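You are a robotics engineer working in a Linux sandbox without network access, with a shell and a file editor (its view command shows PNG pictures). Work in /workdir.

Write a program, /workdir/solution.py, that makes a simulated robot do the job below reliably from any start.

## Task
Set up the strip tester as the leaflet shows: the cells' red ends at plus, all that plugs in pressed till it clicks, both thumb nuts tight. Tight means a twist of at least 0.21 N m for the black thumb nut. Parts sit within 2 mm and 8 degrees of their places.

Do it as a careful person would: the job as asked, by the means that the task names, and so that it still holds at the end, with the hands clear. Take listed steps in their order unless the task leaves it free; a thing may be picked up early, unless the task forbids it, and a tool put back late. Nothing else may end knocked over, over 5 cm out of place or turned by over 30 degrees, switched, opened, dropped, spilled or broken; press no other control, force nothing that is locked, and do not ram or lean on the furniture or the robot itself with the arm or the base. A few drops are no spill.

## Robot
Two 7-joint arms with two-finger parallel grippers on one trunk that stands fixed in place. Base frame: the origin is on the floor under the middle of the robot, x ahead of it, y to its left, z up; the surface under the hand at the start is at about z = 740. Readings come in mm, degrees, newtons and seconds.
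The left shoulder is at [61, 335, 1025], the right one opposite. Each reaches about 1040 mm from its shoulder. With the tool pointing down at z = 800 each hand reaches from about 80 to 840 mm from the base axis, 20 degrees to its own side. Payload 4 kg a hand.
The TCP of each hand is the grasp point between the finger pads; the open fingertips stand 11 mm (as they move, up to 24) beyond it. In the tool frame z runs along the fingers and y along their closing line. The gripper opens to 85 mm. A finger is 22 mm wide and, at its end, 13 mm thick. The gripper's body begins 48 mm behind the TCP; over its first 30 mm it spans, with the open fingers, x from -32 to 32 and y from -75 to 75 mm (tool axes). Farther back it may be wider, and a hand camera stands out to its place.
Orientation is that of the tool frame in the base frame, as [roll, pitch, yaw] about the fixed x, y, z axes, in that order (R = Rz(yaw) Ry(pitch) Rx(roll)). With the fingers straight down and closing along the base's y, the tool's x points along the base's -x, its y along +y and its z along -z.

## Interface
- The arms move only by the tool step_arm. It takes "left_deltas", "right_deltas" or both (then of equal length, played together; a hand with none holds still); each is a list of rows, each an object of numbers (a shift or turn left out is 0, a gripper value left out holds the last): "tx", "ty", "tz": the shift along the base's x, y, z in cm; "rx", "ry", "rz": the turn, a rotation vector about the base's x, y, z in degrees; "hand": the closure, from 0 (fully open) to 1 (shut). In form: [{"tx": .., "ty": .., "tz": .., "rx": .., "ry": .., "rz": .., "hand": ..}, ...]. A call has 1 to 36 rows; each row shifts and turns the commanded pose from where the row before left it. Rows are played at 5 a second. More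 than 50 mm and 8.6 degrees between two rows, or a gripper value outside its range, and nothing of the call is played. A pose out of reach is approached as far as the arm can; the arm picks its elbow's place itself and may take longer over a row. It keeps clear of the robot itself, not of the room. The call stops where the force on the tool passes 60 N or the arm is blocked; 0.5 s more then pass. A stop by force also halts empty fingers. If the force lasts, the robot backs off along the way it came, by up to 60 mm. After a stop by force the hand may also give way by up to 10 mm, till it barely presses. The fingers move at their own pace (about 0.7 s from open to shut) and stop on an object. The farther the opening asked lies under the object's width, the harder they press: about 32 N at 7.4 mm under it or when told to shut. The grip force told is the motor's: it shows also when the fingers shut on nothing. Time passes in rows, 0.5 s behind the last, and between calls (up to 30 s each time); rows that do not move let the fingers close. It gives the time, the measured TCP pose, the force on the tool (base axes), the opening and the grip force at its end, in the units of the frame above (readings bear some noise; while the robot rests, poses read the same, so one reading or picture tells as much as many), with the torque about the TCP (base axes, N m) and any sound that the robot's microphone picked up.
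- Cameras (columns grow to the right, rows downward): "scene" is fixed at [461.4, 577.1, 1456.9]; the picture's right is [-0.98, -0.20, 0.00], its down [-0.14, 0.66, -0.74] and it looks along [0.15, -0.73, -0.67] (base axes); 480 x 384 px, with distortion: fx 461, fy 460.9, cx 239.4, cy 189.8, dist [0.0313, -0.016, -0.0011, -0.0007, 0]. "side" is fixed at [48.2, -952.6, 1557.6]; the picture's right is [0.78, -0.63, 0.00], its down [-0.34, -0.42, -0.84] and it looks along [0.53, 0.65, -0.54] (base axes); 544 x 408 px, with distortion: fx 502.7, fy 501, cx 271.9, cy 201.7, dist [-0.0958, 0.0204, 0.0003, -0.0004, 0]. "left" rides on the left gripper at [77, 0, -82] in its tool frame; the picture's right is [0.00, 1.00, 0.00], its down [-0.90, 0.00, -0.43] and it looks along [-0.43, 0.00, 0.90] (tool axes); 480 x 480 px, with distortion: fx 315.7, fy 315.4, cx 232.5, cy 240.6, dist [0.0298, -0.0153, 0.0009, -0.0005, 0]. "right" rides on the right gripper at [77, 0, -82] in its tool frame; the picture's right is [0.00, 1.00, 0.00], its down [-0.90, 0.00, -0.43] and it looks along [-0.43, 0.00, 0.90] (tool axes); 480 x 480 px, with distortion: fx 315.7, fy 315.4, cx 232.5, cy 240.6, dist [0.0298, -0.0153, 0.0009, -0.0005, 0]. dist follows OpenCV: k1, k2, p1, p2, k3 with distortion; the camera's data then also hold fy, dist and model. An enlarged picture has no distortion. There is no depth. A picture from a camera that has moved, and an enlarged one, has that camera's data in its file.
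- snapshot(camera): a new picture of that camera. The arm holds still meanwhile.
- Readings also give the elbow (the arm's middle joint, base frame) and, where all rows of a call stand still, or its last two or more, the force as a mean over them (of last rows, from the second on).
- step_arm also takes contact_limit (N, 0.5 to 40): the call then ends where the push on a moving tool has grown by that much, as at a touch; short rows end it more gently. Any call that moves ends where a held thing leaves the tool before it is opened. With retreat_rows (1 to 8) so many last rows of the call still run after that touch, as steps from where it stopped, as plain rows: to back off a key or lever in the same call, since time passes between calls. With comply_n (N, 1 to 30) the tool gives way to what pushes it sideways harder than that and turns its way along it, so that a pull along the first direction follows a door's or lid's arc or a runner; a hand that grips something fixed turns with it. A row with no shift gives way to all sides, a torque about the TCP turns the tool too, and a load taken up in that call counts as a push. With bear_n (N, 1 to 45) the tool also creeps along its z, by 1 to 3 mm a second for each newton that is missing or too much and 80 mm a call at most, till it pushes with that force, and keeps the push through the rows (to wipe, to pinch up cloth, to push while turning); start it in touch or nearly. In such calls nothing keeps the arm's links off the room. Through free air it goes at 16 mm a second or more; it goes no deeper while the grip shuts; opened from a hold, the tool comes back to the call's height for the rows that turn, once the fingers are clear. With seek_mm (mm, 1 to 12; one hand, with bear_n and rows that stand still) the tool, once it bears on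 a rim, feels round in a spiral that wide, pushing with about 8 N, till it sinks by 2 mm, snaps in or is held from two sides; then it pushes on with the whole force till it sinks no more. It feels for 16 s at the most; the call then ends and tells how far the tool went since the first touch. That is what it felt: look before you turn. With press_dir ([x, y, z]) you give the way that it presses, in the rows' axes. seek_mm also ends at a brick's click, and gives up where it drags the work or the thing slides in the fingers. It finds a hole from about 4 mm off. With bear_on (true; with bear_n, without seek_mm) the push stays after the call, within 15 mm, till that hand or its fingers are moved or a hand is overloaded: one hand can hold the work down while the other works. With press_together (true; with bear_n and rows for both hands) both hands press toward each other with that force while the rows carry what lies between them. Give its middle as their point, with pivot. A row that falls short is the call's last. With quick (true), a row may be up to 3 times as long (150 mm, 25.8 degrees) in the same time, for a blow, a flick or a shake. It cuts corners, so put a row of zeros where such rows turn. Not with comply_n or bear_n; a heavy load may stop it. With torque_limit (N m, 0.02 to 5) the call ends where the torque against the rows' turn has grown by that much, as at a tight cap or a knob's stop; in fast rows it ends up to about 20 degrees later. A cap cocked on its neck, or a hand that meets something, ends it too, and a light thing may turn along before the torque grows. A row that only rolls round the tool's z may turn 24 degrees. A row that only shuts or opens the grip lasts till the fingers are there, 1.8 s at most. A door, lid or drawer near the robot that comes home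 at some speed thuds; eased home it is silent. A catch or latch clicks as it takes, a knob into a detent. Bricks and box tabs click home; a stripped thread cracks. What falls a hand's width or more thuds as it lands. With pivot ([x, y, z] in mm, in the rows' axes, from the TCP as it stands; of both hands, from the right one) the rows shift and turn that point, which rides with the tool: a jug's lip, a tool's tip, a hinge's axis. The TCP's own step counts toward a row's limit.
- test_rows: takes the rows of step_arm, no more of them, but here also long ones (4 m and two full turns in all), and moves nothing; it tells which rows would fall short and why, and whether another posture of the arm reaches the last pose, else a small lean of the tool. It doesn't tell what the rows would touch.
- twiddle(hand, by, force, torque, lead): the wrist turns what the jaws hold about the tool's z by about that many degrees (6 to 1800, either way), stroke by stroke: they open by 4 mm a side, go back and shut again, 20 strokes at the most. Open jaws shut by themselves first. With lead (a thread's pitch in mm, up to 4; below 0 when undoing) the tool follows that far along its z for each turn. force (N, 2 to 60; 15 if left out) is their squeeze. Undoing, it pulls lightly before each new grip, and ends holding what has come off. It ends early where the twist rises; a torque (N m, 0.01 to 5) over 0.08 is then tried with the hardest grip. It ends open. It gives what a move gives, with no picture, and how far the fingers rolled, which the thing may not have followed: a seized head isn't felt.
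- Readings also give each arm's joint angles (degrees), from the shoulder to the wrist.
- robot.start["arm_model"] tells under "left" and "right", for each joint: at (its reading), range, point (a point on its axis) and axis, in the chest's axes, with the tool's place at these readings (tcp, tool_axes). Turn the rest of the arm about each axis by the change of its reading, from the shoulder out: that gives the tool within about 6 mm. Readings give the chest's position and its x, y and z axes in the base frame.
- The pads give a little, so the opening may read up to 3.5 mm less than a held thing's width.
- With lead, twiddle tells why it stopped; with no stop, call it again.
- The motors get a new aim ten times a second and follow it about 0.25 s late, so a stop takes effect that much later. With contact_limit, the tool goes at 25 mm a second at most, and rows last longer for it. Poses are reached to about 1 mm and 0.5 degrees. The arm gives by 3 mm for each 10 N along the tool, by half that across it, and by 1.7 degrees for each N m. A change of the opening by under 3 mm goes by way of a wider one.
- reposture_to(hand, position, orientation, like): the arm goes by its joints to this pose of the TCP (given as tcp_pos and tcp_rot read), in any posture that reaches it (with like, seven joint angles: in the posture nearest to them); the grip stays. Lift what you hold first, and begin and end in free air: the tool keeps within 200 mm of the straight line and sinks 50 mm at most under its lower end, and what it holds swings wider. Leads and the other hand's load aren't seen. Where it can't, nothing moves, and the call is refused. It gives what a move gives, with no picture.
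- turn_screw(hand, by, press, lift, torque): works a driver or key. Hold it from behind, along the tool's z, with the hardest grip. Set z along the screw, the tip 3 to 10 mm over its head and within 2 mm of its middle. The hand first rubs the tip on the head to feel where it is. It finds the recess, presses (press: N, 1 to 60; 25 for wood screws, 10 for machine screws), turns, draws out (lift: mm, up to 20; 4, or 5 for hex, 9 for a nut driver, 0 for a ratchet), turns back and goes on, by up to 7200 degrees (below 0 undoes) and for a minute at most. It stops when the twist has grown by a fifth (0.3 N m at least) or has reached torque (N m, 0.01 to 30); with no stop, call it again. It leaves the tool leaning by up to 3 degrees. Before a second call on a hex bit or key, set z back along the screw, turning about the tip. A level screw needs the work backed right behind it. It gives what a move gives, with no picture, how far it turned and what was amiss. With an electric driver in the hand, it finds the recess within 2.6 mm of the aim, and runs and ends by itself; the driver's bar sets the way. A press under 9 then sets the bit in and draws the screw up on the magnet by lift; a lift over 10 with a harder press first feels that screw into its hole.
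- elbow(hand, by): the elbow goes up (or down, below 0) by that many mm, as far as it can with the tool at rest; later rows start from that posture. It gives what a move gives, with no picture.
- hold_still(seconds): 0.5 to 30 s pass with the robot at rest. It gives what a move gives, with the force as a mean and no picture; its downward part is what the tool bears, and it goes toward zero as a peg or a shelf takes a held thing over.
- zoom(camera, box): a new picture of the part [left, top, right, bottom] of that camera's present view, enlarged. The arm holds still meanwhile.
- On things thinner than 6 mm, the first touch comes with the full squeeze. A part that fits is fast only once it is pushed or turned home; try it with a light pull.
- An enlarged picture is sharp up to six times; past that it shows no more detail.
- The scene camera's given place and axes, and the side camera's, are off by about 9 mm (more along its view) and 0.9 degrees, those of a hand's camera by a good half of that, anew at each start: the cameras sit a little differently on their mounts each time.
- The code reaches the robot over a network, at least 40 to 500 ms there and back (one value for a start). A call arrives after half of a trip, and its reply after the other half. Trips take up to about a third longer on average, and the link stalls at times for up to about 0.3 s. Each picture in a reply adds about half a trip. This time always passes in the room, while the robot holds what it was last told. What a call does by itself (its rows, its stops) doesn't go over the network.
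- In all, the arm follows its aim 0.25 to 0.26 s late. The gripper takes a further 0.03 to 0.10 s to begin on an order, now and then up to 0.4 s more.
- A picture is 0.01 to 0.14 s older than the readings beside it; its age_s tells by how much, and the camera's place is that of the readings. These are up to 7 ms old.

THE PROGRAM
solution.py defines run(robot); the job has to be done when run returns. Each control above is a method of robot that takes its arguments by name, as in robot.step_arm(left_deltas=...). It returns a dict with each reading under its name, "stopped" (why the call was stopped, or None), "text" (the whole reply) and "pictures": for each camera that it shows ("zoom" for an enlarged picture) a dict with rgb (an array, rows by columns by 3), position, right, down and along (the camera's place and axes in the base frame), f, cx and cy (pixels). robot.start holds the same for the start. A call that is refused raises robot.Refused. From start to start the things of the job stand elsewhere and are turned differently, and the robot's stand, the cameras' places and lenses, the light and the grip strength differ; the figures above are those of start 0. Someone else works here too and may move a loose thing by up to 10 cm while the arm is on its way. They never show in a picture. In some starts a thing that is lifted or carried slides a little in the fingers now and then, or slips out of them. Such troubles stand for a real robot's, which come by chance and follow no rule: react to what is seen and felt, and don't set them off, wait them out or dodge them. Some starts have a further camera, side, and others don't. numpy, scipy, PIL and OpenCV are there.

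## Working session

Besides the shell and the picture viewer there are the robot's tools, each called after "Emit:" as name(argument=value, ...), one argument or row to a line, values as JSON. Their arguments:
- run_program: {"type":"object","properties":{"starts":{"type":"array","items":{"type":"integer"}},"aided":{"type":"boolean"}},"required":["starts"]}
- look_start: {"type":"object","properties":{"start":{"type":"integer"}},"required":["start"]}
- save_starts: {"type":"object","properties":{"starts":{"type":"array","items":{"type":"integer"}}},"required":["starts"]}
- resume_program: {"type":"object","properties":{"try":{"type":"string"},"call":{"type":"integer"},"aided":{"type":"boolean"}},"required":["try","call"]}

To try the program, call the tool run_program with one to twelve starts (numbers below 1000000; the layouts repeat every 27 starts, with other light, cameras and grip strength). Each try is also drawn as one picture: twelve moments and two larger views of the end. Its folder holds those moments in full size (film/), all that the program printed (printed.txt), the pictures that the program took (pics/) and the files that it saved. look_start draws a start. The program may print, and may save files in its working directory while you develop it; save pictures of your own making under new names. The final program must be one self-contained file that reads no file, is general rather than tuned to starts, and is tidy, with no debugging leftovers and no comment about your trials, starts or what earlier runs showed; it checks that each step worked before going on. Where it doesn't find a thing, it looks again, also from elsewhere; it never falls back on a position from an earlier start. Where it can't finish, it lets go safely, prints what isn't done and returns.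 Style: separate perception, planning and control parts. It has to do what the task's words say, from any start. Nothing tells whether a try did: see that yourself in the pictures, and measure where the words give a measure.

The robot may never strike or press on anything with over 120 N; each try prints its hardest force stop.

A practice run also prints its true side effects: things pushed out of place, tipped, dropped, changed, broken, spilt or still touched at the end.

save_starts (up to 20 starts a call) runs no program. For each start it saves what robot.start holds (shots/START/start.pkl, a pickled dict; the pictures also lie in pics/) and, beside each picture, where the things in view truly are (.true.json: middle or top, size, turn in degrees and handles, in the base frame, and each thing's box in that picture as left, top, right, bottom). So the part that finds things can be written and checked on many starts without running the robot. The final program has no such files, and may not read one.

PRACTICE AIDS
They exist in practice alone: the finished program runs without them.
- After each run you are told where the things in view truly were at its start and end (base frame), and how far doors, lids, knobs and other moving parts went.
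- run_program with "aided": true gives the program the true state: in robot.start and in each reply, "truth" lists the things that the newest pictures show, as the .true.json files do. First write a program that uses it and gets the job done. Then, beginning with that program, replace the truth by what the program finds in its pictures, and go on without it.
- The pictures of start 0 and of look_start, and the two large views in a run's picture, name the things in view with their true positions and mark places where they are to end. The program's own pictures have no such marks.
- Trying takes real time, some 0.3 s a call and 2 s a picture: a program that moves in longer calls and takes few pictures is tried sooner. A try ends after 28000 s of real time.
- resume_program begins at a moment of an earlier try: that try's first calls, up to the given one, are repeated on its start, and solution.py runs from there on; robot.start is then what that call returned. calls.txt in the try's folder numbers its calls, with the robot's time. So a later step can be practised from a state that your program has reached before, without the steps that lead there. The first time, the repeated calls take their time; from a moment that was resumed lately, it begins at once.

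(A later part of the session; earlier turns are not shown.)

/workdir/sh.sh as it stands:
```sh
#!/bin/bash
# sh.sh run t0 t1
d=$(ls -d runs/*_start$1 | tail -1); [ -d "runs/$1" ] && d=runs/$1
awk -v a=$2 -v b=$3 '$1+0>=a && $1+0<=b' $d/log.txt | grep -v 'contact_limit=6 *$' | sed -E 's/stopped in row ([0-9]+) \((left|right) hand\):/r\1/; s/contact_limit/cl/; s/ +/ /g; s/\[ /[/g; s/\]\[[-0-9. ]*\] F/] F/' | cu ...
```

```bash
cd /workdir && grep -n "TIGHTEN" runs/019_start136/log.txt | cut -c1-100; t=$(grep TIGHTEN runs/019_start136/log.txt | tail -1 | awk '{print $1}'); ./sh.sh 136 $t 9999 175 | awk 'NR<14 || (NR>50 && NR<84)'; ./sh.sh 136 $t 9999 175 | wc -l
```

```text
277: 528.1 TIGHTEN <thumb nut [759.1 213.9 830.0] t0 h-0 s1.00>
362: 755.5 TIGHTEN <thumb nut [759.1   5.9 830.0] t0 h-0 s1.00>
 755.5 . travel R 5 [708.1 5.8 923.9] y-0 l[40 0] e [0.2 -0.3 -1.0] 0.1 F [0.0 1.1 0.1] T [2 -2 1] w46.3/0 sw12 29,45,-14,77,59,39,102 
 755.5 ~ sight thumb nut v60 s0.82 c1.00 [-0.5 0.2 -0.0][0.0 0.0 0.1]
 755.5 TIGHTEN <thumb nut [759.1 5.9 830.0] t0 h-0 s1.00>
 763.6 . travel R 24 [759.0 -0.5 872.9] y-96 l[3 32] e [0.6 0.1 -1.2] 0.2 F [0.1 0.0 0.0] T [2 -3 0] w38.2/0 sw35 7,72,-35,29,4,71,68 
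 765.9 . slide R 6 [759.8 -0.6 844.3] y-96 l[3 32] e [1.4 -0.0 -0.8] 0.2 F [0.1 0.6 -0.3] T [3 0 -4] w38.2/0 sw36 cl=5 
 770.2 . tighten R 9 [753.6 9.1 843.7] y152 l[28 -15] e [0.3 0.2 -0.4] 0.4 F [1.4 -1.2 0.8] T [-9 1 -6] w27.2/9 sw46 quick=True torque_limit=0.13 
 774.2 . tighten R 9 [757.9 -0.4 844.4] y-96 l[3 32] e [-0.5 0.2 -0.7] 0.1 F [0.4 -0.4 0.3] T [-2 0 0] w38.5/0 sw42 quick=True 
 778.4 . tighten R 9 [753.8 8.8 844.5] y152 l[28 -15] e [0.5 -0.1 0.4] 0.3 F [4.4 0.3 0.2] T [2 -2 5] w27.6/13 sw43 quick=True torque_limit=0.13 
 782.4 . tighten R 9 [759.2 -0.3 845.6] y-96 l[3 32] e [0.8 0.3 0.5] 0.2 F [0.1 0.5 0.1] T [0 0 -1] w38.3/0 sw48 quick=True 
 786.2 . tighten R 9 [753.7 8.9 844.9] y152 l[28 -15] e [0.4 -0.0 0.8] 0.3 F [0.8 -0.5 1.9] T [-12 5 -3] w28.0/13 sw39 quick=True torque_limit=0.13 
 790.1 . tighten R 9 [758.0 -0.4 845.1] y-96 l[3 32] e [-0.4 0.2 0.0] 0.1 F [0.2 -0.2 0.3] T [-2 2 1] w37.6/0 sw48 quick=True 
 794.2 . tighten R 9 [753.4 8.8 844.4] y152 l[28 -15] e [0.1 -0.1 0.3] 0.2 F [-0.2 -0.1 2.1] T [2 -3 2] w27.3/10 sw45 quick=True torque_limit=0.13 
 798.0 . tighten R 8 [759.5 -0.6 845.0] y-96 l[3 31] e [1.1 -0.0 -0.1] 0.5 F [-0.1 0.3 -0.9] T [1 1 0] w37.5/0 sw47 quick=True 
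 932.2 . comes_tight R 1 [753.7 3.7 843.4] y-158 l[30 12] e [0.7 0.2 -0.7] 0.1 F [2.9 -0.9 -5.5] T [-8 0 18] w27.8/23 sw1 
 933.3 . comes_tight R 1 [753.8 4.1 843.5] y-161 l[30 10] e [0.9 0.3 -0.6] 0.3 F [0.3 -2.1 -3.1] T [-6 -4 14] w27.8/23 sw3 
 934.4 . comes_tight R 1 [753.6 4.4 843.8] y-164 l[31 9] e [0.8 0.3 -0.3] 0.2 F [0.9 -2.9 -4.9] T [1 2 15] w27.8/22 sw6 
 935.6 . comes_tight R 1 [753.4 4.5 844.2] y-167 l[31 7] e [0.7 0.0 0.1] 0.3 F [1.3 -2.6 -3.9] T [-1 2 12] w27.5/23 sw8 
 936.7 . comes_tight R 1 [753.3 4.7 844.5] y-171 l[32 5] e [0.6 -0.1 0.4] 0.4 F [0.4 -2.3 -1.4] T [11 7 -2] w27.1/21 sw10 
 937.8 . comes_tight R 1 [752.9 4.9 844.5] y-173 l[32 4] e [0.3 -0.2 0.4] 0.3 F [1.9 -0.6 0.6] T [3 4 9] w27.1/21 sw12 
 939.0 . comes_tight R 1 [752.7 5.4 844.4] y-176 l[32 2] e [0.1 -0.1 0.3] 0.6 F [2.8 -1.1 0.0] T [-3 2 27] w27.1/21 sw15 
 940.0 . comes_tight R 1 [752.5 5.9 844.4] y-179 l[32 0] e [-0.1 0.1 0.3] 0.1 F [1.3 -2.5 0.7] T [-2 2 27] w27.1/22 sw16 
 941.2 . comes_tight R 1 [752.6 6.2 844.1] y178 l[32 -1] e [0.0 0.0 0.0] 0.3 F [0.8 -1.4 1.2] T [-14 -5 29] w27.7/22 sw18 
 943.2 . comes_tight R 1 [752.1 6.6 844.1] y174 l[32 -3] e [-0.5 0.1 0.0] 0.4 F [0.2 0.5 2.5] T [-11 1 15] w27.7/22 sw19 
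 944.4 . comes_tight R 1 [751.8 6.7 844.1] y172 l[32 -4] e [-0.9 -0.1 0.0] 0.4 F [0.6 0.4 3.6] T [0 -5 23] w28.0/23 sw21 
 945.5 . comes_tight R 1 [752.1 7.1 844.1] y169 l[31 -6] e [-0.6 -0.1 0.0] 0.6 F [-1.3 0.8 3.8] T [-8 2 16] w28.0/23 sw23 
 946.7 . comes_tight R 1 [752.1 7.6 843.6] y165 l[31 -8] e [-0.7 0.1 -0.5] 0.4 F [-0.5 1.2 2.7] T [8 2 17] w28.0/23 sw25 
 950.2 . tighten R 8 [759.4 -1.3 845.0] y-96 l[3 32] e [1.0 -0.7 -0.1] 0.1 F [0.0 -0.8 0.1] T [0 0 -1] w38.3/0 sw51 quick=True 
 952.9 . tighten R 9 [755.9 0.3 843.5] y-120 l[16 28] e [2.6 -8.6 -0.6] 87.7 F [-0.2 1.4 0.4] T [2 5 1] w27.3/12 sw33 quick=True torque_limit=0.13 STOP:r4 the torque grew by t
 954.3 . comes_tight R 1 [755.9 0.3 843.5] y-120 l[16 28] e [0.0 0.0 0.0] 0.1 F [-0.7 -0.6 0.9] T [3 12 -3] w27.3/23 sw33 
 955.5 . comes_tight R 1 [755.7 0.6 843.5] y-123 l[18 27] e [0.2 0.1 -0.6] 0.5 F [1.9 1.3 0.2] T [5 4 31] w27.3/22 sw31 
 957.5 . comes_tight R 1 [755.4 0.8 843.5] y-126 l[19 26] e [0.2 0.1 -0.6] 0.3 F [-0.3 1.5 1.2] T [-11 -12 28] w27.7/22 sw28 
 958.6 . comes_tight R 1 [755.1 0.9 843.8] y-129 l[20 25] e [0.1 0.0 -0.3] 0.4 F [-1.7 0.5 0.1] T [-1 -1 25] w27.7/23 sw26 
 959.8 . comes_tight R 1 [755.0 1.3 844.0] y-133 l[21 23] e [0.3 0.2 -0.1] 0.3 F [-3.7 -0.3 -0.1] T [-8 2 21] w28.0/23 sw24 
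 961.8 . comes_tight R 1 [754.6 1.4 844.2] y-136 l[23 22] e [0.1 0.1 0.1] 0.3 F [2.0 2.0 -3.0] T [4 8 4] w28.0/23 sw21 
 962.9 . comes_tight R 1 [754.2 1.5 844.4] y-138 l[24 21] e [-0.0 -0.1 0.3] 0.2 F [2.2 0.2 -1.0] T [-4 -10 11] w28.0/22 sw20 
 964.8 . comes_tight R 1 [753.8 1.7 844.6] y-142 l[25 20] e [-0.2 -0.1 0.5] 0.4 F [-1.1 -1.4 0.4] T [7 14 -2] w28.0/23 sw17 
 965.9 . comes_tight R 1 [753.8 2.5 844.6] y-145 l[26 19] e [0.0 0.4 0.5] 0.2 F [1.2 -0.6 0.6] T [-7 0 9] w27.7/23 sw15 
 967.8 . comes_tight R 1 [753.6 2.6 844.7] y-148 l[27 17] e [-0.0 0.2 0.6] 0.2 F [-0.9 -0.3 -0.2] T [-5 -1 2] w27.3/23 sw12 
 968.9 . comes_tight R 1 [752.9 2.3 844.6] y-150 l[28 16] e [-0.5 -0.4 0.5] 0.5 F [0.9 -0.2 0.9] T [-9 0 15] w27.3/23 sw10 
 970.1 . comes_tight R 1 [753.3 3.2 844.5] y-153 l[29 14] e [0.0 0.2 0.4] 0.3 F [2.0 -1.4 2.4] T [-8 -2 17] w27.3/22 sw7 
 971.4 . comes_tight R 1 [753.4 3.5 844.4] y-156 l[29 13] e [0.3 0.2 0.3] 0.1 F [3.7 -1.0 1.4] T [-9 -12 29] w27.6/23 sw5 
 972.6 . comes_tight R 1 [752.8 3.5 844.5] y-159 l[30 11] e [-0.2 -0.1 0.4] 0.2 F [1.4 0.4 1.5] T [9 -8 21] w27.6/23 sw2 
 973.7 . comes_tight R 1 [752.6 3.7 844.4] y-162 l[31 10] e [-0.3 -0.2 0.3] 0.2 F [1.4 -1.4 4.1] T [-10 -9 25] w28.0/23 sw0 
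 974.9 . comes_tight R 1 [752.2 4.1 844.0] y-165 l[31 8] e [-0.6 -0.2 -0.1] 0.1 F [1.1 0.4 2.2] T [6 -6 20] w28.0/23 sw2 
 977.9 . tighten R 6 [758.8 -1.0 845.2] y-96 l[4 32] e [0.4 -0.4 0.1] 0.4 F [0.6 -1.0 0.1] T [-1 4 2] w37.8/0 sw55 quick=True 
 979.5 . tighten R 9 [758.2 -0.6 844.8] y-97 l[4 32] e [4.9 -9.5 0.7] 110.9 F [0.7 0.1 0.9] T [5 1 3] w27.6/12 sw54 quick=True torque_limit=0.13 STOP:r2 the torque grew by the
186
```

```bash
cd /workdir && wc -l src/* && cat mk.sh && cat src/p0_head.py src/p1_geometry.py src/p2_hand.py
```

```text
    11 src/p0_head.py
   438 src/p10_job.py
   218 src/p1_geometry.py
   199 src/p2_hand.py
   186 src/p3_kit.py
   196 src/p4_vision.py
   105 src/p5_tester.py
   252 src/p6_parts.py
   187 src/p6b_hunt.py
   113 src/p7_bench.py
   289 src/p8_plan.py
   159 src/p8b_route.py
   109 src/p9_rig.py
    79 src/x_debug.py
    18 src/x_drop.py
    40 src/x_e1.py
    89 src/x_lib.py
     1 src/x_model.py
    35 src/x_survey.py
    17 src/x_t1.py
  2741 total
#!/bin/bash
cd /workdir; python3 build.py p0_head p1_geometry p2_hand p3_kit p4_vision p5_tester p6_parts p6b_hunt p7_bench p8_plan p8b_route p9_rig p10_job "$@" && python3 -c "import solution" && (python3 -m pyflakes solution.py 2>/dev/null | grep -v redefinition; true)
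import collections
import contextlib
import functools
import itertools

import cv2
import numpy as np
from scipy.spatial import ConvexHull, cKDTree
from scipy.spatial.transform import Rotation


# ======================================================================================
# Geometry
# ======================================================================================

UP = np.array([0.0, 0.0, 1.0])


def unit(v):
    v = np.asarray(v, float)
    return v / np.maximum(np.linalg.norm(v, axis=-1, keepdims=True), 1e-12)


def turn(vector):
    """Rotation matrix of a rotation vector in degrees."""
    return cv2.Rodrigues(np.radians(np.asarray(vector, float)).reshape(3, 1))[0]


def turn_vector(matrix):
    """Rotation vector, in degrees, of a rotation matrix."""
    return Rotation.from_matrix(matrix).as_rotvec(degrees=True)


def about_z(degrees):
    return turn([0, 0, degrees])


def turn_between(a, b):
    """The shortest rotation that takes direction a to direction b."""
    axis = np.cross(a, b)
    angle = np.degrees(np.arctan2(np.linalg.norm(axis), np.dot(a, b)))
    if np.linalg.norm(axis) < 1e-9:
        axis = np.cross(a, np.eye(3)[np.argmin(np.abs(a))])
    return turn(unit(axis) * angle)


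def angle_between(a, b):
    return np.degrees(np.arccos(np.clip((unit(a) * unit(b)).sum(-1), -1, 1)))


def wrap(degrees):
    return (degrees + 180.0) % 360.0 - 180.0


def spread_out(points, count):
    """So many of the points, chosen to lie far apart."""
    chosen, distance = [], np.linalg.norm(points - points.mean(0), axis=1) + 1e6
    for _ in range(count):
        chosen.append(points[distance.argmax()])
        distance = np.minimum(distance, np.linalg.norm(points - chosen[-1], axis=1))
    return np.array(chosen)


class Pose:
    """A rigid placement, or an array of them: position p and rotation matrix R."""

    def __init__(self, p=(0, 0, 0), R=None):
        self.p = np.array(p, float)
        self.R = np.eye(3) if R is None else np.array(R, float)

    @staticmethod
    def stack(poses):
        return Pose([pose.p for pose in poses], [pose.R for pose in poses])

    def __getitem__(self, index):
        return Pose(self.p[index], self.R[index])

    def __matmul__(self, other):
        return Pose(self.p + (self.R @ other.p[..., None])[..., 0], self.R @ other.R)

    def inverse(self):
        back = np.swapaxes(self.R, -1, -2)
        return Pose(-(back @ self.p[..., None])[..., 0], back)

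    def apply(self, points):
        turned = np.asarray(points, float) @ np.swapaxes(self.R, -1, -2)
        return turned + (self.p[:, None] if self.p.ndim > 1 and turned.ndim > 2 else self.p)

    def local(self, points):
        return (np.asarray(points, float) - self.p) @ self.R

    def shifted(self, by):
        return Pose(self.p + by, self.R)

    def raised(self, by):
        return Pose(self.p + by * UP, self.R)

    def nudged(self, step):
        """Shifted by step[:3] and turned about its own origin by step[3:], in outer axes."""
        return Pose(self.p + step[:3], turn(step[3:6]) @ self.R)

    def swung(self, rotation, point):
        """Turned by a rotation matrix about a point."""
        return Pose(point + (rotation @ (self.p - point)[..., None])[..., 0], rotation @ self.R)

    def gap(self, other):
        """Distance and angle to another pose."""
        return np.linalg.norm(self.p - other.p), np.linalg.norm(turn_vector(self.R @ other.R.T))

    @property
    def heading(self):
        return np.degrees(np.arctan2(self.R[1, 0], self.R[0, 0]))

    @property
    def tilt(self):
        return angle_between(self.R[..., 2], UP)


class Solid:
    """A convex body, given by its corners."""

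    def __init__(self, corners):
        self.corners = np.asarray(corners, float)
        hull = ConvexHull(self.corners)
        planes, face_of = np.unique(np.round(hull.equations, 4) + 0.0, axis=0, return_inverse=True)
        self.normals, self.offsets = planes[:, :3], planes[:, 3]
        self.edges = []
        for i, (triangle, around) in enumerate(zip(hull.simplices, hull.neighbors)):
            for k, j in enumerate(around):
                if i < j and self.normals[face_of[i]] @ self.normals[face_of[j]] < 0.9999:
                    a, b = self.corners[np.delete(triangle, k)]
                    self.edges.append((a, b, self.normals[face_of[i]], self.normals[face_of[j]]))
        self.centre = (self.corners.min(0) + self.corners.max(0)) / 2
        self.radius = np.linalg.norm(self.corners - self.centre, axis=1).max()

    def distance(self, points):
        """Lower bound of the distance of points to the body; negative inside."""
        return (points @ self.normals.T + self.offsets).max(-1)

    def top(self, pose, x, y):
        """Height of the body's upper surface over the places x, y, when it has this pose; 0 beside it."""
        normals = self.normals @ pose.R.T
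        room = pose.p @ normals.T - self.offsets - x[..., None] * normals[:, 0] - y[..., None] * normals[:, 1]
        rising = normals[:, 2] > 0
        heights = (room + 0.4 * np.hypot(*normals[:, :2].T)) / np.where(rising, normals[:, 2] + 1e-9, normals[:, 2] - 1e-9)
        top = heights[..., rising].min(-1)
        return np.where(top >= heights[..., ~rising].max(-1), top, 0.0)

    def hides(self, eye, points, grow=0.0):
        """Whether the lines of sight from eye to points pass through the body."""
        at_eye = self.normals @ eye + self.offsets - grow
        slope = (points - eye) @ self.normals.T
        with np.errstate(divide="ignore", invalid="ignore"):
            crossing = -at_eye / slope
        enter = np.where(slope < 0, crossing, 0.0).max(1)
        leave = np.where(slope > 0, crossing, 1.0).min(1)
        return np.maximum(enter, 0.0) < np.minimum(leave, 1.0)


def box(x, y, z, at=(0, 0)):
    """A box over the ranges x, y, z; a single number is a width about zero."""
    spans = [(-s / 2, s / 2) if np.isscalar(s) else s for s in (x, y, z)]
    return Solid(np.array(list(itertools.product(*spans))) + [*at, 0])


def lathe(profile, at=(0, 0), sides=32):
    """A body of revolution about an upright axis, from (radius, height) pairs."""
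    angles = np.arange(sides) * 2 * np.pi / sides
    return Solid([(at[0] + r * np.cos(a), at[1] + r * np.sin(a), z) for r, z in profile for a in angles])


def cylinder(radius, z, at=(0, 0), sides=32):
    return lathe([(radius, z[0]), (radius, z[1])], at, sides)


def circle(radius, z, at=(0, 0), facing=1.0, sides=24):
    """A round mark on a level face, as a list of edges."""
    angles = np.arange(sides + 1) * 2 * np.pi / sides
    reach = radius / np.cos(np.pi / sides)
    return outline([(at[0] + reach * np.cos(a), at[1] + reach * np.sin(a), z) for a in angles], facing)


def oblong(x, y, z, at):
    """A rectangular mark on a level face, as a list of edges."""
    return outline([(at[0] + a * x / 2, at[1] + b * y / 2, z) for a, b in ((-1, -1), (1, -1), (1, 1), (-1, 1), (-1, -1))])


def outline(points, facing=1.0):
    """A line drawn on a level face, as a list of edges."""
    points = np.asarray(points, float)
    return [(a, b, facing * UP, facing * UP) for a, b in zip(points[:-1], points[1:])]


class Shape:
    """Solids and surface marks, with sample points along all of their edges."""

    def __init__(self, solids, marks=(), spacing=1.5, creases=True):
        self.solids = list(solids)
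        self.corners = np.vstack([s.corners for s in self.solids])
        self.centre = (self.corners.min(0) + self.corners.max(0)) / 2
        self.radius = np.linalg.norm(self.corners - self.centre, axis=1).max()
        rows = []
        for owner, edges in [*enumerate(s.edges for s in self.solids), (-1, marks)]:
            for a, b, one, other in edges:
                count = max(1, int(round(np.linalg.norm(b - a) / spacing)))
                inner = owner < 0 or (creases and one @ other < 0.8)
                for t in (np.arange(count) + 0.5) / count:
                    rows.append([*(a + t * (b - a)), *unit(b - a), *one, *other, inner, owner])
        rows = np.array(rows)
        for k, solid in enumerate(self.solids):
            lifted = rows[:, :3] + 0.05 * UP
            rows = rows[(rows[:, 13] == k) | (rows[:, 13] < 0) | (solid.distance(lifted) > 0.01)]
        self.points, self.tangents, self.one, self.other = (rows[:, k:k + 3] for k in (0, 3, 6, 9))
        self.inner, self.owner = rows[:, 12] > 0, rows[:, 13].astype(int)

    def distance(self, points):
        return np.min([s.distance(points) for s in self.solids], axis=0)

    def hides(self, eye, points, grow=0.0):
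        return np.any([s.hides(eye, points, grow) for s in self.solids], axis=0)

    def visible_edges(self, eye):
        """Indices of the edge samples that an eye sees, and which of them lie on the outline."""
        sight = unit(eye - self.points)
        one, other = (self.one * sight).sum(1), (self.other * sight).sum(1)
        rim = one * other < 0
        seen = np.flatnonzero(rim | (self.inner & (np.minimum(one, other) > 0.15)))
        seen = seen[~self.hides(eye, self.points[seen], -0.1)]
        return seen, rim[seen]
# ======================================================================================
# The robot's hand and arms
# ======================================================================================

TOOL_DOWN = np.diag([-1.0, 1.0, -1.0])
CAMERA_MOUNT = Pose([77.0, 0.0, -81.5], about_z(90) @ turn([-25.44, 0, 0]))
PICTURE_SIZE = 480
FULL_OPENING = 85.0
PAD_HALF_WIDTH = 11.0


def fingertip(opening):
    """How far the fingertips stand beyond the TCP at this opening."""
    return np.sqrt(57.1 ** 2 - (opening / 2 - 4.9) ** 2) - 32.5


# Boxes in the tool frame, as ranges of x, y and z, that enclose the gripper's body, the wrist and the camera.
HAND_BOXES = [((-32, 32), (-40, 40), (-80, -49)), ((-38, 38), (-44, 44), (-150, -80)), ((-46, 46), (-46, 46), (-350, -135)),
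              ((62, 100), (-15, 15), (-135, -78)), ((-54, 78), (-47, 47), (-168, -135)), ((-54, 62), (-40, 40), (-135, -82))]


def finger_boxes(opening, held=None):
    """Boxes that enclose the fingers. With held, they cover all positions between that width and the opening."""
    inner, outer = (opening if held is None else held) / 2, opening / 2
    tip, back, knuckle = fingertip(2 * inner), fingertip(opening), outer + 33
    finger = [((-11, 11), (inner, outer + 7.5), (back - 38, tip)),
              ((-8, 8), (inner, outer + 13), (back - 38, tip - 3)),
              ((-14, 14), (inner, outer + 18), (back - 58, tip - 35)),
              ((-11, 11), (inner, knuckle), (back - 62, tip - 41)),
              ((-20, 20), (inner, outer + 16), (-90, tip - 41)),
              ((-14, 14), (30, (2 * knuckle + 70) / 3), (-70, tip - 52)),
              ((-14, 14), (30, (knuckle + 140) / 3), (-80, tip - 66)),
              ((-14, 14), (30, 70), (-100, tip - 80))]
    return finger + [(x, (-y[1], -y[0]), z) for x, y, z in finger]


@functools.lru_cache(maxsize=None)
def hand_points(opening, held=None):
    """Points on the hand's surface in the tool frame, and how much room each needs round it to cover the gaps."""
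    boxes = np.array(HAND_BOXES + finger_boxes(opening, held), float)
    centres, halves = boxes.mean(2), np.ptp(boxes, axis=2) / 2
    points, pads = [], []
    for centre, half in zip(centres, halves):
        spacing = 3.7 if centre[2] + half[2] > 0 else 12.0 if centre[2] > -110 else 20.0
        grid = np.array(list(itertools.product(*[np.linspace(-1, 1, int(2 * h / spacing) + 2) for h in half])))
        skin = centre + half * grid[np.abs(grid).max(1) == 1]
        skin = skin[~(np.abs(skin[:, None] - centres) < halves - 0.1).all(2).any(1)]
        points.append(skin)
        pads.append(np.full(len(skin), 0.0 if spacing < 4 else spacing / 2))
    return np.vstack(points), np.concatenate(pads)


def tool_axes(yaw, lean=(0.0, 0.0)):
    """Tool orientation from a yaw and from the degrees that the fingers lean toward +x and +y."""
    return turn([lean[1], -lean[0], 0]) @ about_z(yaw) @ TOOL_DOWN


def yaw_and_lean(R):
    lean = unit(R[:2, 2]) * angle_between(R[:, 2], -UP)
    return Pose(R=turn([lean[1], -lean[0], 0]).T @ R @ TOOL_DOWN).heading, lean


def in_rows(path, stride=46.0, swing=8.2):
    """The poses after the first, with more put between them where one row would be too long."""
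    poses = []
    for a, b in zip(path, path[1:]):
        step = np.r_[b.p - a.p, turn_vector(b.R @ a.R.T)]
        count = int(max(np.linalg.norm(step[:3]) / stride, np.linalg.norm(step[3:]) / swing)) + 1
        poses += [a.nudged(step * k / count) for k in range(1, count + 1)]
    return poses


class Arm:
    """What one arm can reach, and its latest readings. shunned lists tool poses at which it has failed."""

    LONGEST, SHORTEST = 727.0, 275.0
    HOME_JOINTS = [-23, 14, 0, 100, 0, 70, 133]

    def __init__(self, name, start):
        self.name = name
        self.side = 1.0 if name == "left" else -1.0
        model = start["arm_model"][name]
        joints = np.array(model["point"])
        self.shoulder = joints[1] + start["chest position"]
        self.upper = np.linalg.norm(joints[3] - joints[1])
        self.fore = np.linalg.norm(joints[5] - joints[3])
        self.hand = np.linalg.norm(model["tcp"] - joints[5])
        self.camera_offset = np.zeros(3)
        self.camera = CAMERA_MOUNT
        lens = start["pictures"][name]
        self.focal, self.principal = lens["f"], np.array([lens["cx"], lens["cy"]])
        self.white = None
        self.shunned = []
        self.home = Pose([380, self.side * 470, 1030], tool_axes(self.side * 70))
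        self.read(start)
        self.aim = self.pose

    def read(self, reply):
        def value(key):
            return np.array(reply[f"{self.name}_{key}"], float)

        self.pose = Pose(value("tcp_pos"), Rotation.from_euler("xyz", value("tcp_rot"), degrees=True).as_matrix())
        self.opening = float(value("gripper_width"))
        self.squeeze = float(value("grip_force"))
        self.force, self.torque = value("contact_force"), value("wrist_torque")
        self.joints, self.elbow = value("joint angles"), value("elbow")

    @property
    def give(self):
        """How far the force on the tool has pushed it from where it is told to be."""
        return 0.15 * (self.force + self.pose.R[:, 2] * (self.force @ self.pose.R[:, 2]))

    def settle(self, aim):
        """Update where the tool is told to be, from the last row's pose if the rows ran to their end."""
        felt = self.pose.shifted(-self.give * (np.linalg.norm(self.force) > 3))
        if aim is None or np.linalg.norm(aim.p - felt.p) > 3 or np.linalg.norm(turn_vector(aim.R @ felt.R.T)) > 1.5:
            self.aim = felt
        else:
            self.aim = aim.nudged(0.4 * np.r_[felt.p - aim.p, turn_vector(felt.R @ aim.R.T)])

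    @property
    def swivel(self):
        """Degrees that the elbow stands turned away from its highest place."""
        along = unit(self.wrist(self.pose))
        elbow = self.elbow - self.shoulder
        return angle_between(elbow - (elbow @ along) * along, UP - along[2] * along)

    def wrist(self, pose):
        """The wrist's place, seen from the shoulder."""
        return pose.p - self.hand * pose.R[..., 2] - self.shoulder

    def posture(self, pose):
        """Shoulder-to-wrist distance, wrist bend and wrist roll at tool poses, with the elbow up."""
        line = self.wrist(pose)
        stretch = np.linalg.norm(line, axis=-1, keepdims=True)
        along = line / stretch
        cosine = np.clip((self.fore ** 2 + stretch ** 2 - self.upper ** 2) / (2 * self.fore * stretch), -1, 1)
        forearm = along * cosine - unit(UP - along[..., 2:] * along) * np.sqrt(1 - cosine ** 2)
        x, y, z = np.einsum("...i,...ij->j...", forearm, pose.R)
        return stretch[..., 0], np.degrees(np.arccos(np.clip(z, -1, 1))), -self.side * np.degrees(np.arctan2(y, x))

    def strain(self, pose):
        """How awkward tool poses are for this arm: 0 is easy, infinity is out of reach."""
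        stretch, bend, roll = self.posture(pose)
        across = -self.side * (self.wrist(pose) + self.shoulder)[..., 1]
        possible = ((self.SHORTEST < stretch) & (stretch < self.LONGEST + 3) & (7 < bend) & (bend < 110)
                    & (np.abs(roll) < 165) & (across < 260))
        excess = [(stretch - 700) / 22, (340 - stretch) / 50, (30 - bend) / 10, (bend - 100) / 10,
                  (np.abs(roll) - 125) / 30, (across - 80) / 100]
        dislike = sum(np.clip(9 - np.linalg.norm(pose.p - other.p, axis=-1) / 20
                              - 12 * np.linalg.norm(pose.R - other.R, axis=(-2, -1)), 0, 6) for other in self.shunned)
        return np.where(possible, np.sum(np.maximum(excess, 0) ** 2, axis=0) + dislike, np.inf)

    def eased(self, pose, pivot):
        """Tool poses, tipped about a point as far as is needed to bring them within reach, and by how much."""
        tipped = 0.0
        for _ in range(2):
            line = pose.p - self.shoulder
            far = np.linalg.norm(line, axis=-1)
            cosine = (far ** 2 + self.hand ** 2 - (self.LONGEST - 3) ** 2) / (2 * far * self.hand)
            angle = np.maximum(angle_between(pose.R[..., 2], line) - np.degrees(np.arccos(np.clip(cosine, -1, 1))), 0)
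            axis = unit(np.cross(pose.R[..., 2], line))
            pose = pose.swung(Rotation.from_rotvec(axis * angle[..., None], degrees=True).as_matrix(), pivot)
            tipped = tipped + angle
        return pose, tipped

    def drawn_in(self, pose):
        """The pose, moved level toward the shoulder as far as is needed to reach it."""
        line = self.wrist(pose)
        room = np.sqrt(max((self.LONGEST + 2) ** 2 - line[2] ** 2, 0.0))
        return pose.shifted(-unit(line * [1, 1, 0]) * max(np.linalg.norm(line[:2]) - room, 0.0))

    def glide(self, start, goal, roll):
        """Poses from start to goal, turning the way round that the wrist's range allows.

        roll is the wrist's roll at the start. Also gives the roll at the goal.
        """
        (yaw0, lean0), (yaw1, lean1) = yaw_and_lean(start.R), yaw_and_lean(goal.R)

        def between(swing, shares):
            return [Pose(start.p + t * (goal.p - start.p), tool_axes(yaw0 + t * swing, lean0 + t * (lean1 - lean0)))
                    for t in shares]

        swing = wrap(yaw1 - yaw0)
        rolls = self.posture(Pose.stack(between(swing, np.linspace(0, 1, 9))))[2]
        end = roll + wrap(rolls[0] - roll) + wrap(np.diff(rolls)).sum()
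        swing -= self.side * 360 * round((rolls[-1] - end) / 360)
        turning = abs(swing) + np.linalg.norm(lean1 - lean0)
        count = int(max(np.linalg.norm(goal.p - start.p) / 42, turning / 8)) + 1
        return between(swing, np.arange(1, count + 1) / count), rolls[-1]

    def legs(self, corners):
        """The ways from where the tool is to each corner in turn, kept within reach."""
        legs, start, roll = [], self.aim, self.joints[6]
        for corner in corners:
            poses, roll = self.glide(start, corner, roll)
            legs.append([start, *map(self.drawn_in, poses)])
            start = legs[-1][-1]
        return legs
```

```bash
cd /workdir && cat src/p9_rig.py src/p8b_route.py
```

```text
# ======================================================================================
# Control: motions and pictures
# ======================================================================================

class Trouble(Exception):
    """Something that keeps the job from going on."""


class Lost(Exception):
    """The part that was held has left the fingers."""


def closure(opening):
    return float(np.clip(1 - opening / FULL_OPENING, 0, 1))


class Rig:
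    """Sends motions to the robot, takes pictures, and keeps the readings and the sounds heard."""

    def __init__(self, robot):
        self.robot = robot
        self.arms = [Arm(name, robot.start) for name in ("left", "right")]
        self.sounds = []

    def call(self, control, **arguments):
        reply = getattr(self.robot, control)(**arguments)
        for arm in self.arms:
            arm.read(reply)
        for line in reply["text"].splitlines():
            if line.startswith("heard:"):
                self.sounds += [sound.strip() for sound in line[6:].split(",")]
        return reply

    def heard(self, sound):
        """Whether that sound came since it was last asked for."""
        came = sound in self.sounds
        self.sounds = [other for other in self.sounds if other != sound]
        return came

    def follow(self, arm, steps, opening=None, **options):
        """Play one row for each step: a pose to go to, or an opening to wait for. Gives why it was stopped, or None.

        opening is one that the fingers take on the way.
        """
        rows, aim = [], arm.aim
        for step in steps:
            if isinstance(step, Pose):
                change = [*(step.p - aim.p) / 10, *turn_vector(step.R @ aim.R.T)]
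                rows.append(dict(zip(("tx", "ty", "tz", "rx", "ry", "rz"), map(float, change))))
                aim = step
            else:
                rows.append({"hand": closure(step)})
        if opening is not None:
            rows[0]["hand"] = closure(opening)
        for first in range(0, len(rows), 36):
            stopped = self.call("step_arm", **{f"{arm.name}_deltas": rows[first:first + 36]}, **options)["stopped"]
            if stopped:
                break
        arm.settle(None if stopped or "bear_n" in options else aim)
        return stopped

    def glide(self, arm, goal, opening=None):
        """Move straight to a goal, high over the table."""
        if self.follow(arm, in_rows(arm.legs([goal])[0]) + [arm.drawn_in(goal)], opening):
            raise Trouble(f"the {arm.name} arm was stopped on its way")

    def slide(self, arm, goal, stride, **options):
        """Move a short way along a straight line, by so many millimetres a row."""
        return self.follow(arm, [arm.drawn_in(pose) for pose in in_rows([arm.aim, goal], stride, 4)], **options)

    def seek(self, arm, force, width):
        """Feel round for a hole below what the hand holds, and push it in."""
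        self.follow(arm, [arm.aim] * 3, bear_n=force, seek_mm=width, press_dir=[0, 0, -1])

    def release(self, arm, opening, way):
        """Ease off, open the fingers, and shift the tool by way."""
        eased = arm.aim.shifted(arm.give * (np.linalg.norm(arm.force) > 3))
        self.follow(arm, [eased, opening, *map(arm.drawn_in, in_rows([eased, eased.shifted(way)], 10))])

    def still_holds(self, arm, held):
        """Whether the fingers hold a part as they did. Raises Lost where they are empty."""
        if abs(arm.opening - held.width) > 3.5:
            self.follow(arm, [0, 0])
        if arm.opening < 2.5:
            raise Lost
        return abs(arm.opening - held.width) <= 3.5

    def untangle(self, arm, always=False):
        """At home, bring the arm back to its usual posture if it has drifted from that."""
        if arm.pose.gap(arm.home)[0] < 100 and (always or arm.swivel > 28 or arm.joints[1] < 5):
            angles = Rotation.from_matrix(arm.home.R).as_euler("xyz", degrees=True)
            with contextlib.suppress(self.robot.Refused):
                self.call("reposture_to", hand=arm.name, position=arm.home.p.tolist(), orientation=angles.tolist(),
                          like=arm.HOME_JOINTS)
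            arm.settle(None)

    def picture(self, arm, centre=None, radius=None):
        """A picture by a hand's camera: the whole view, or enlarged to a radius about a point."""
        corner, size = np.zeros(2), PICTURE_SIZE
        if radius:
            seen = (arm.pose @ arm.camera).local(centre)
            size = int(np.clip(2 * arm.focal * radius / max(seen[2], 1.0), 80, PICTURE_SIZE))
            corner = np.clip(seen[:2] / max(seen[2], 1.0) * arm.focal + arm.principal - size / 2, 0, PICTURE_SIZE - size)
        left, top = map(int, corner)
        return View(self.robot.zoom(camera=arm.name, box=[left, top, left + size, top + size])["pictures"]["zoom"], arm)

    def room_views(self):
        """New pictures by all the cameras."""
        return [View(self.robot.snapshot(camera=name)["pictures"][name]) for name in self.robot.start["pictures"]]
def open_places(bench):
    """For each step of the leaflet, the kinds and poses of the places that are still empty."""
    places = [[(kind, bench.tester.pose @ pose) for kind, pose in step] for step in LEAFLET]
    return [[(kind, pose) for kind, pose in step if not any(part.kind is kind and part.sits_at(pose, 9, 9) for part in bench.fitted)]
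            for step in places]


def next_places(bench):
    """The kind to fit next by the leaflet, and the places that are open to it.

    The row of blocks grows outward from one slot, so that no block has to go between two others.
    """
    step = next(filter(None, open_places(bench)))
    kind = step[0][0]
    places = [pose for other, pose in step if other is kind]
    if kind is BLOCK:
        places = ([pose for pose in places if any(np.linalg.norm(part.pose.p - pose.p) < 25 for part in bench.fitted)]
                  or [min(places, key=lambda pose: abs(pose.p[1]))])
    return kind, places


def way_out(tool):
    """The direction, as nearly straight up as can be, in which open fingers come off a part."""
    return unit(UP - tool.R[2, 1] * tool.R[:, 1])


def roomy_opening(relief, tool, width):
    """The opening that leaves the fingers most room on both sides, toward the part and toward its neighbours."""
    width = round(width)
    return min((width + extra for extra in (6, 9, 13, 18)), key=lambda opening: 8 / (opening - width)
               + relief.crowding(tool[None], *hand_points(opening, width))[0])


def bulk(openings, held=None):
    """Sparse points in the tool's frame on the hand, at these openings, and on what it holds; and their pads."""
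    points, pads = hand_points(4 * int(max(openings) / 4 + 1), 4 * int(min(openings) / 4))
    keep = (pads > 0) & (np.arange(len(pads)) % 2 == 0) | (np.arange(len(pads)) % 5 == 0)
    cargo = held.pose.apply(held.kind.shape.points[::4]) if held else np.zeros((0, 3))
    return np.vstack([points[keep], cargo]), np.r_[pads[keep], np.zeros(len(cargo))]


def route(relief, arm, goal, points, pads):
    """Rows of poses that take the hand and its load through free air to a goal, slowly where room is short."""
    def cost(legs):
        poses = Pose.stack([pose for leg in legs for pose in in_rows(leg, 16)])
        tight = np.clip(relief.shortfall(poses, points) / 20, 0, 2)
        return (0.1 * len(tight) + 0.5 * tight.sum() + np.minimum(arm.strain(poses), 8).max()
                + relief.crowding(poses[tight > 0], points, pads + 5).sum())

    top = max(arm.aim.p[2], goal.p[2])
    detours = [[Pose([end.p[0] - pull, end.p[1], top + lift], end.R) for end in (arm.aim, goal)]
               for lift in (0, 20, 45, 80, 140) for pull in (0, 50, 110, 180)]
    rows = []
    for leg in min((arm.legs([*corners, goal]) for corners in [[], *detours]), key=cost):
        if max(leg[0].gap(leg[-1])) > 0.5 or not rows:
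            tight = relief.shortfall(Pose.stack(leg), points) > 0
            for k in range(len(leg) - 1):
                rows += in_rows(leg[k:k + 2], 16, 4.2) if tight[k:k + 2].any() else in_rows(leg[k:k + 2])
            rows.append(leg[-1])
    return rows


def hover(relief, arm, tool, points):
    """A pose in free air from which the camera sees what lies between the fingers at a tool pose."""
    pose = arm.drawn_in(tool.shifted(25 * UP - 60 * tool.R[:, 2]))
    return arm.drawn_in(pose.raised(np.clip(relief.shortfall(pose, points, 10), 0, 40)))


@functools.lru_cache(maxsize=None)
def attitudes(step, leans):
    """Tool orientations all round, step degrees apart: upright, and leaning by so much to all sides."""
    leans = [(0, 0)] + [(lean * np.cos(a), lean * np.sin(a)) for lean in leans for a in np.arange(12) * np.pi / 6]
    return np.array([tool_axes(yaw, lean) for yaw in range(-180, 180, step) for lean in leans])


def vantages(arm, target, sight, distance):
    """Tool poses from which the camera sees a target at a distance, with costs for strain and for missing a line of sight."""
    R = attitudes(20, (12, 24, 36))
    lines = R @ [-0.26, 0, 0.966]
    poses = Pose(target - distance * lines - R @ CAMERA_MOUNT.p, R)
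    return poses, arm.strain(poses) + (angle_between(lines, sight) / 15) ** 2 + np.abs(arm.posture(poses)[2] - arm.joints[6]) / 120


def vantage(relief, arm, target, sight, distance):
    """The best free pose for looking at a target along a line of sight, and its cost."""
    poses, costs = vantages(arm, target, sight, distance)
    costs = costs + np.where(relief.shortfall(poses, bulk([FULL_OPENING])[0]) > -5, np.inf, 0)
    return poses[costs.argmin()], costs.min()


def survey_stations(arm, tester):
    """Tool poses for two rows of views, three each, that cover the arm's half of the table from well above it."""
    def station(x, y, yaw, lean):
        R = tool_axes(arm.side * yaw, (lean, 0))
        return Pose(tester.apply([x, arm.side * y, 306]) - R @ CAMERA_MOUNT.p, R)

    return [station(-225, y, 25, 0) for y in (270, 160, 50)], [station(10, y, 165, 20) for y in (50, 160, 270)]


def tester_station(arm, tester):
    """The tool pose for a close view of the tester."""
    for lean in range(0, 40, 4):
        R = tool_axes(arm.side * 90, (lean, 0))
        pose = Pose(tester.apply([0, -10, 0]) - R @ (CAMERA_MOUNT.p + [-72, 0, 229]), R)
        if arm.strain(pose) < 1:
            break
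    return pose


def scout_stations(arm, tester):
    """Two tool poses side by side, clear of the leaflets, that show the leaflets and what lies at their feet."""
    poses, costs = vantages(arm, tester.apply([150, arm.side * 270, 0]), [0.5, 0, -0.87], 420)
    beside = poses.shifted(50 * poses.R[:, :, 1])
    safe = (poses.p[:, 2] > TABLE + 210) & (np.maximum(poses.p[:, 0], beside.p[:, 0]) < tester.p[0] + 20)
    best = np.where(safe, costs + arm.strain(beside), np.inf).argmin()
    return poses[best], beside[best]


def holding_stance(relief, arm, held, goal, fitting):
    """The cost and tool pose for bringing a part, as it is held, to a goal."""
    costs, tools = stances(arm, held.kind, goal, Grasps(held.pose.inverse()[None], [held.width], [0]), relief, fitting)
    return costs[0], tools[0]


def tips_at(height, lean, opening):
    """A tool pose, leaning by so many degrees, whose fingertips come down to a height over the origin."""
    R, side = tool_axes(0, (lean, 0)), PAD_HALF_WIDTH if lean >= 0 else -PAD_HALF_WIDTH
    return Pose([-side * (1 - abs(lean) / 45), 0, height] - R @ [side, 0, fingertip(opening)], R)


def ring(pose, step):
    """A pose turned clockwise about its own z, step by step, all the way round."""
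    return Pose.stack([pose @ Pose(R=about_z(-angle)) for angle in range(0, 360, step)])


def pressing_stance(relief, arms, part):
    """The arm and tool pose with which shut fingertips best rest on top of a fitted part, or (None, None)."""
    top, options = Pose([*part.centre[:2], part.corners[:, 2].max()]), []
    for arm, lean in itertools.product(arms, range(-40, 41, 10)):
        tools = ring(top, 15) @ tips_at(0, lean, 0)
        costs = arm.strain(tools.raised(15)) + relief.crowding(tools, *hand_points(0)) + (lean / 25) ** 2
        options.append((costs.min(), arm, tools[costs.argmin()]))
    cost, arm, tool = min(options, key=lambda option: option[0])
    return (arm, tool) if cost < BLOCKED else (None, None)


def nut_stroke(relief, arms, nut, busy):
    """The arm and the tool poses of the best clockwise stroke about a thumb nut's axis, or (None, None)."""
    options = []
    points, pads = hand_points(38, 28)
    for arm, lean in itertools.product(arms, (0, -12, 12, -22, 22, -32, 32, -42, 42)):
        tools = ring(nut, STROKE_STEP) @ tips_at(-4.5, lean, 28)
        costs = arm.strain(tools) + relief.crowding(tools, points[::3], pads[::3] + 2)
        for first, count in itertools.product(range(len(costs)), range(4, 32)):
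            index = (first + np.arange(count)) % len(costs)
            cost = costs[index].max() + 0.3 * costs[index].mean() + 40 / count + abs(lean) / 60 + 0.3 * (arm is not busy)
            options.append((cost, arm, tools, index))
    cost, arm, tools, index = min(options, key=lambda option: option[0])
    return (arm, [tools[k] for k in index]) if cost < BLOCKED else (None, None)
```

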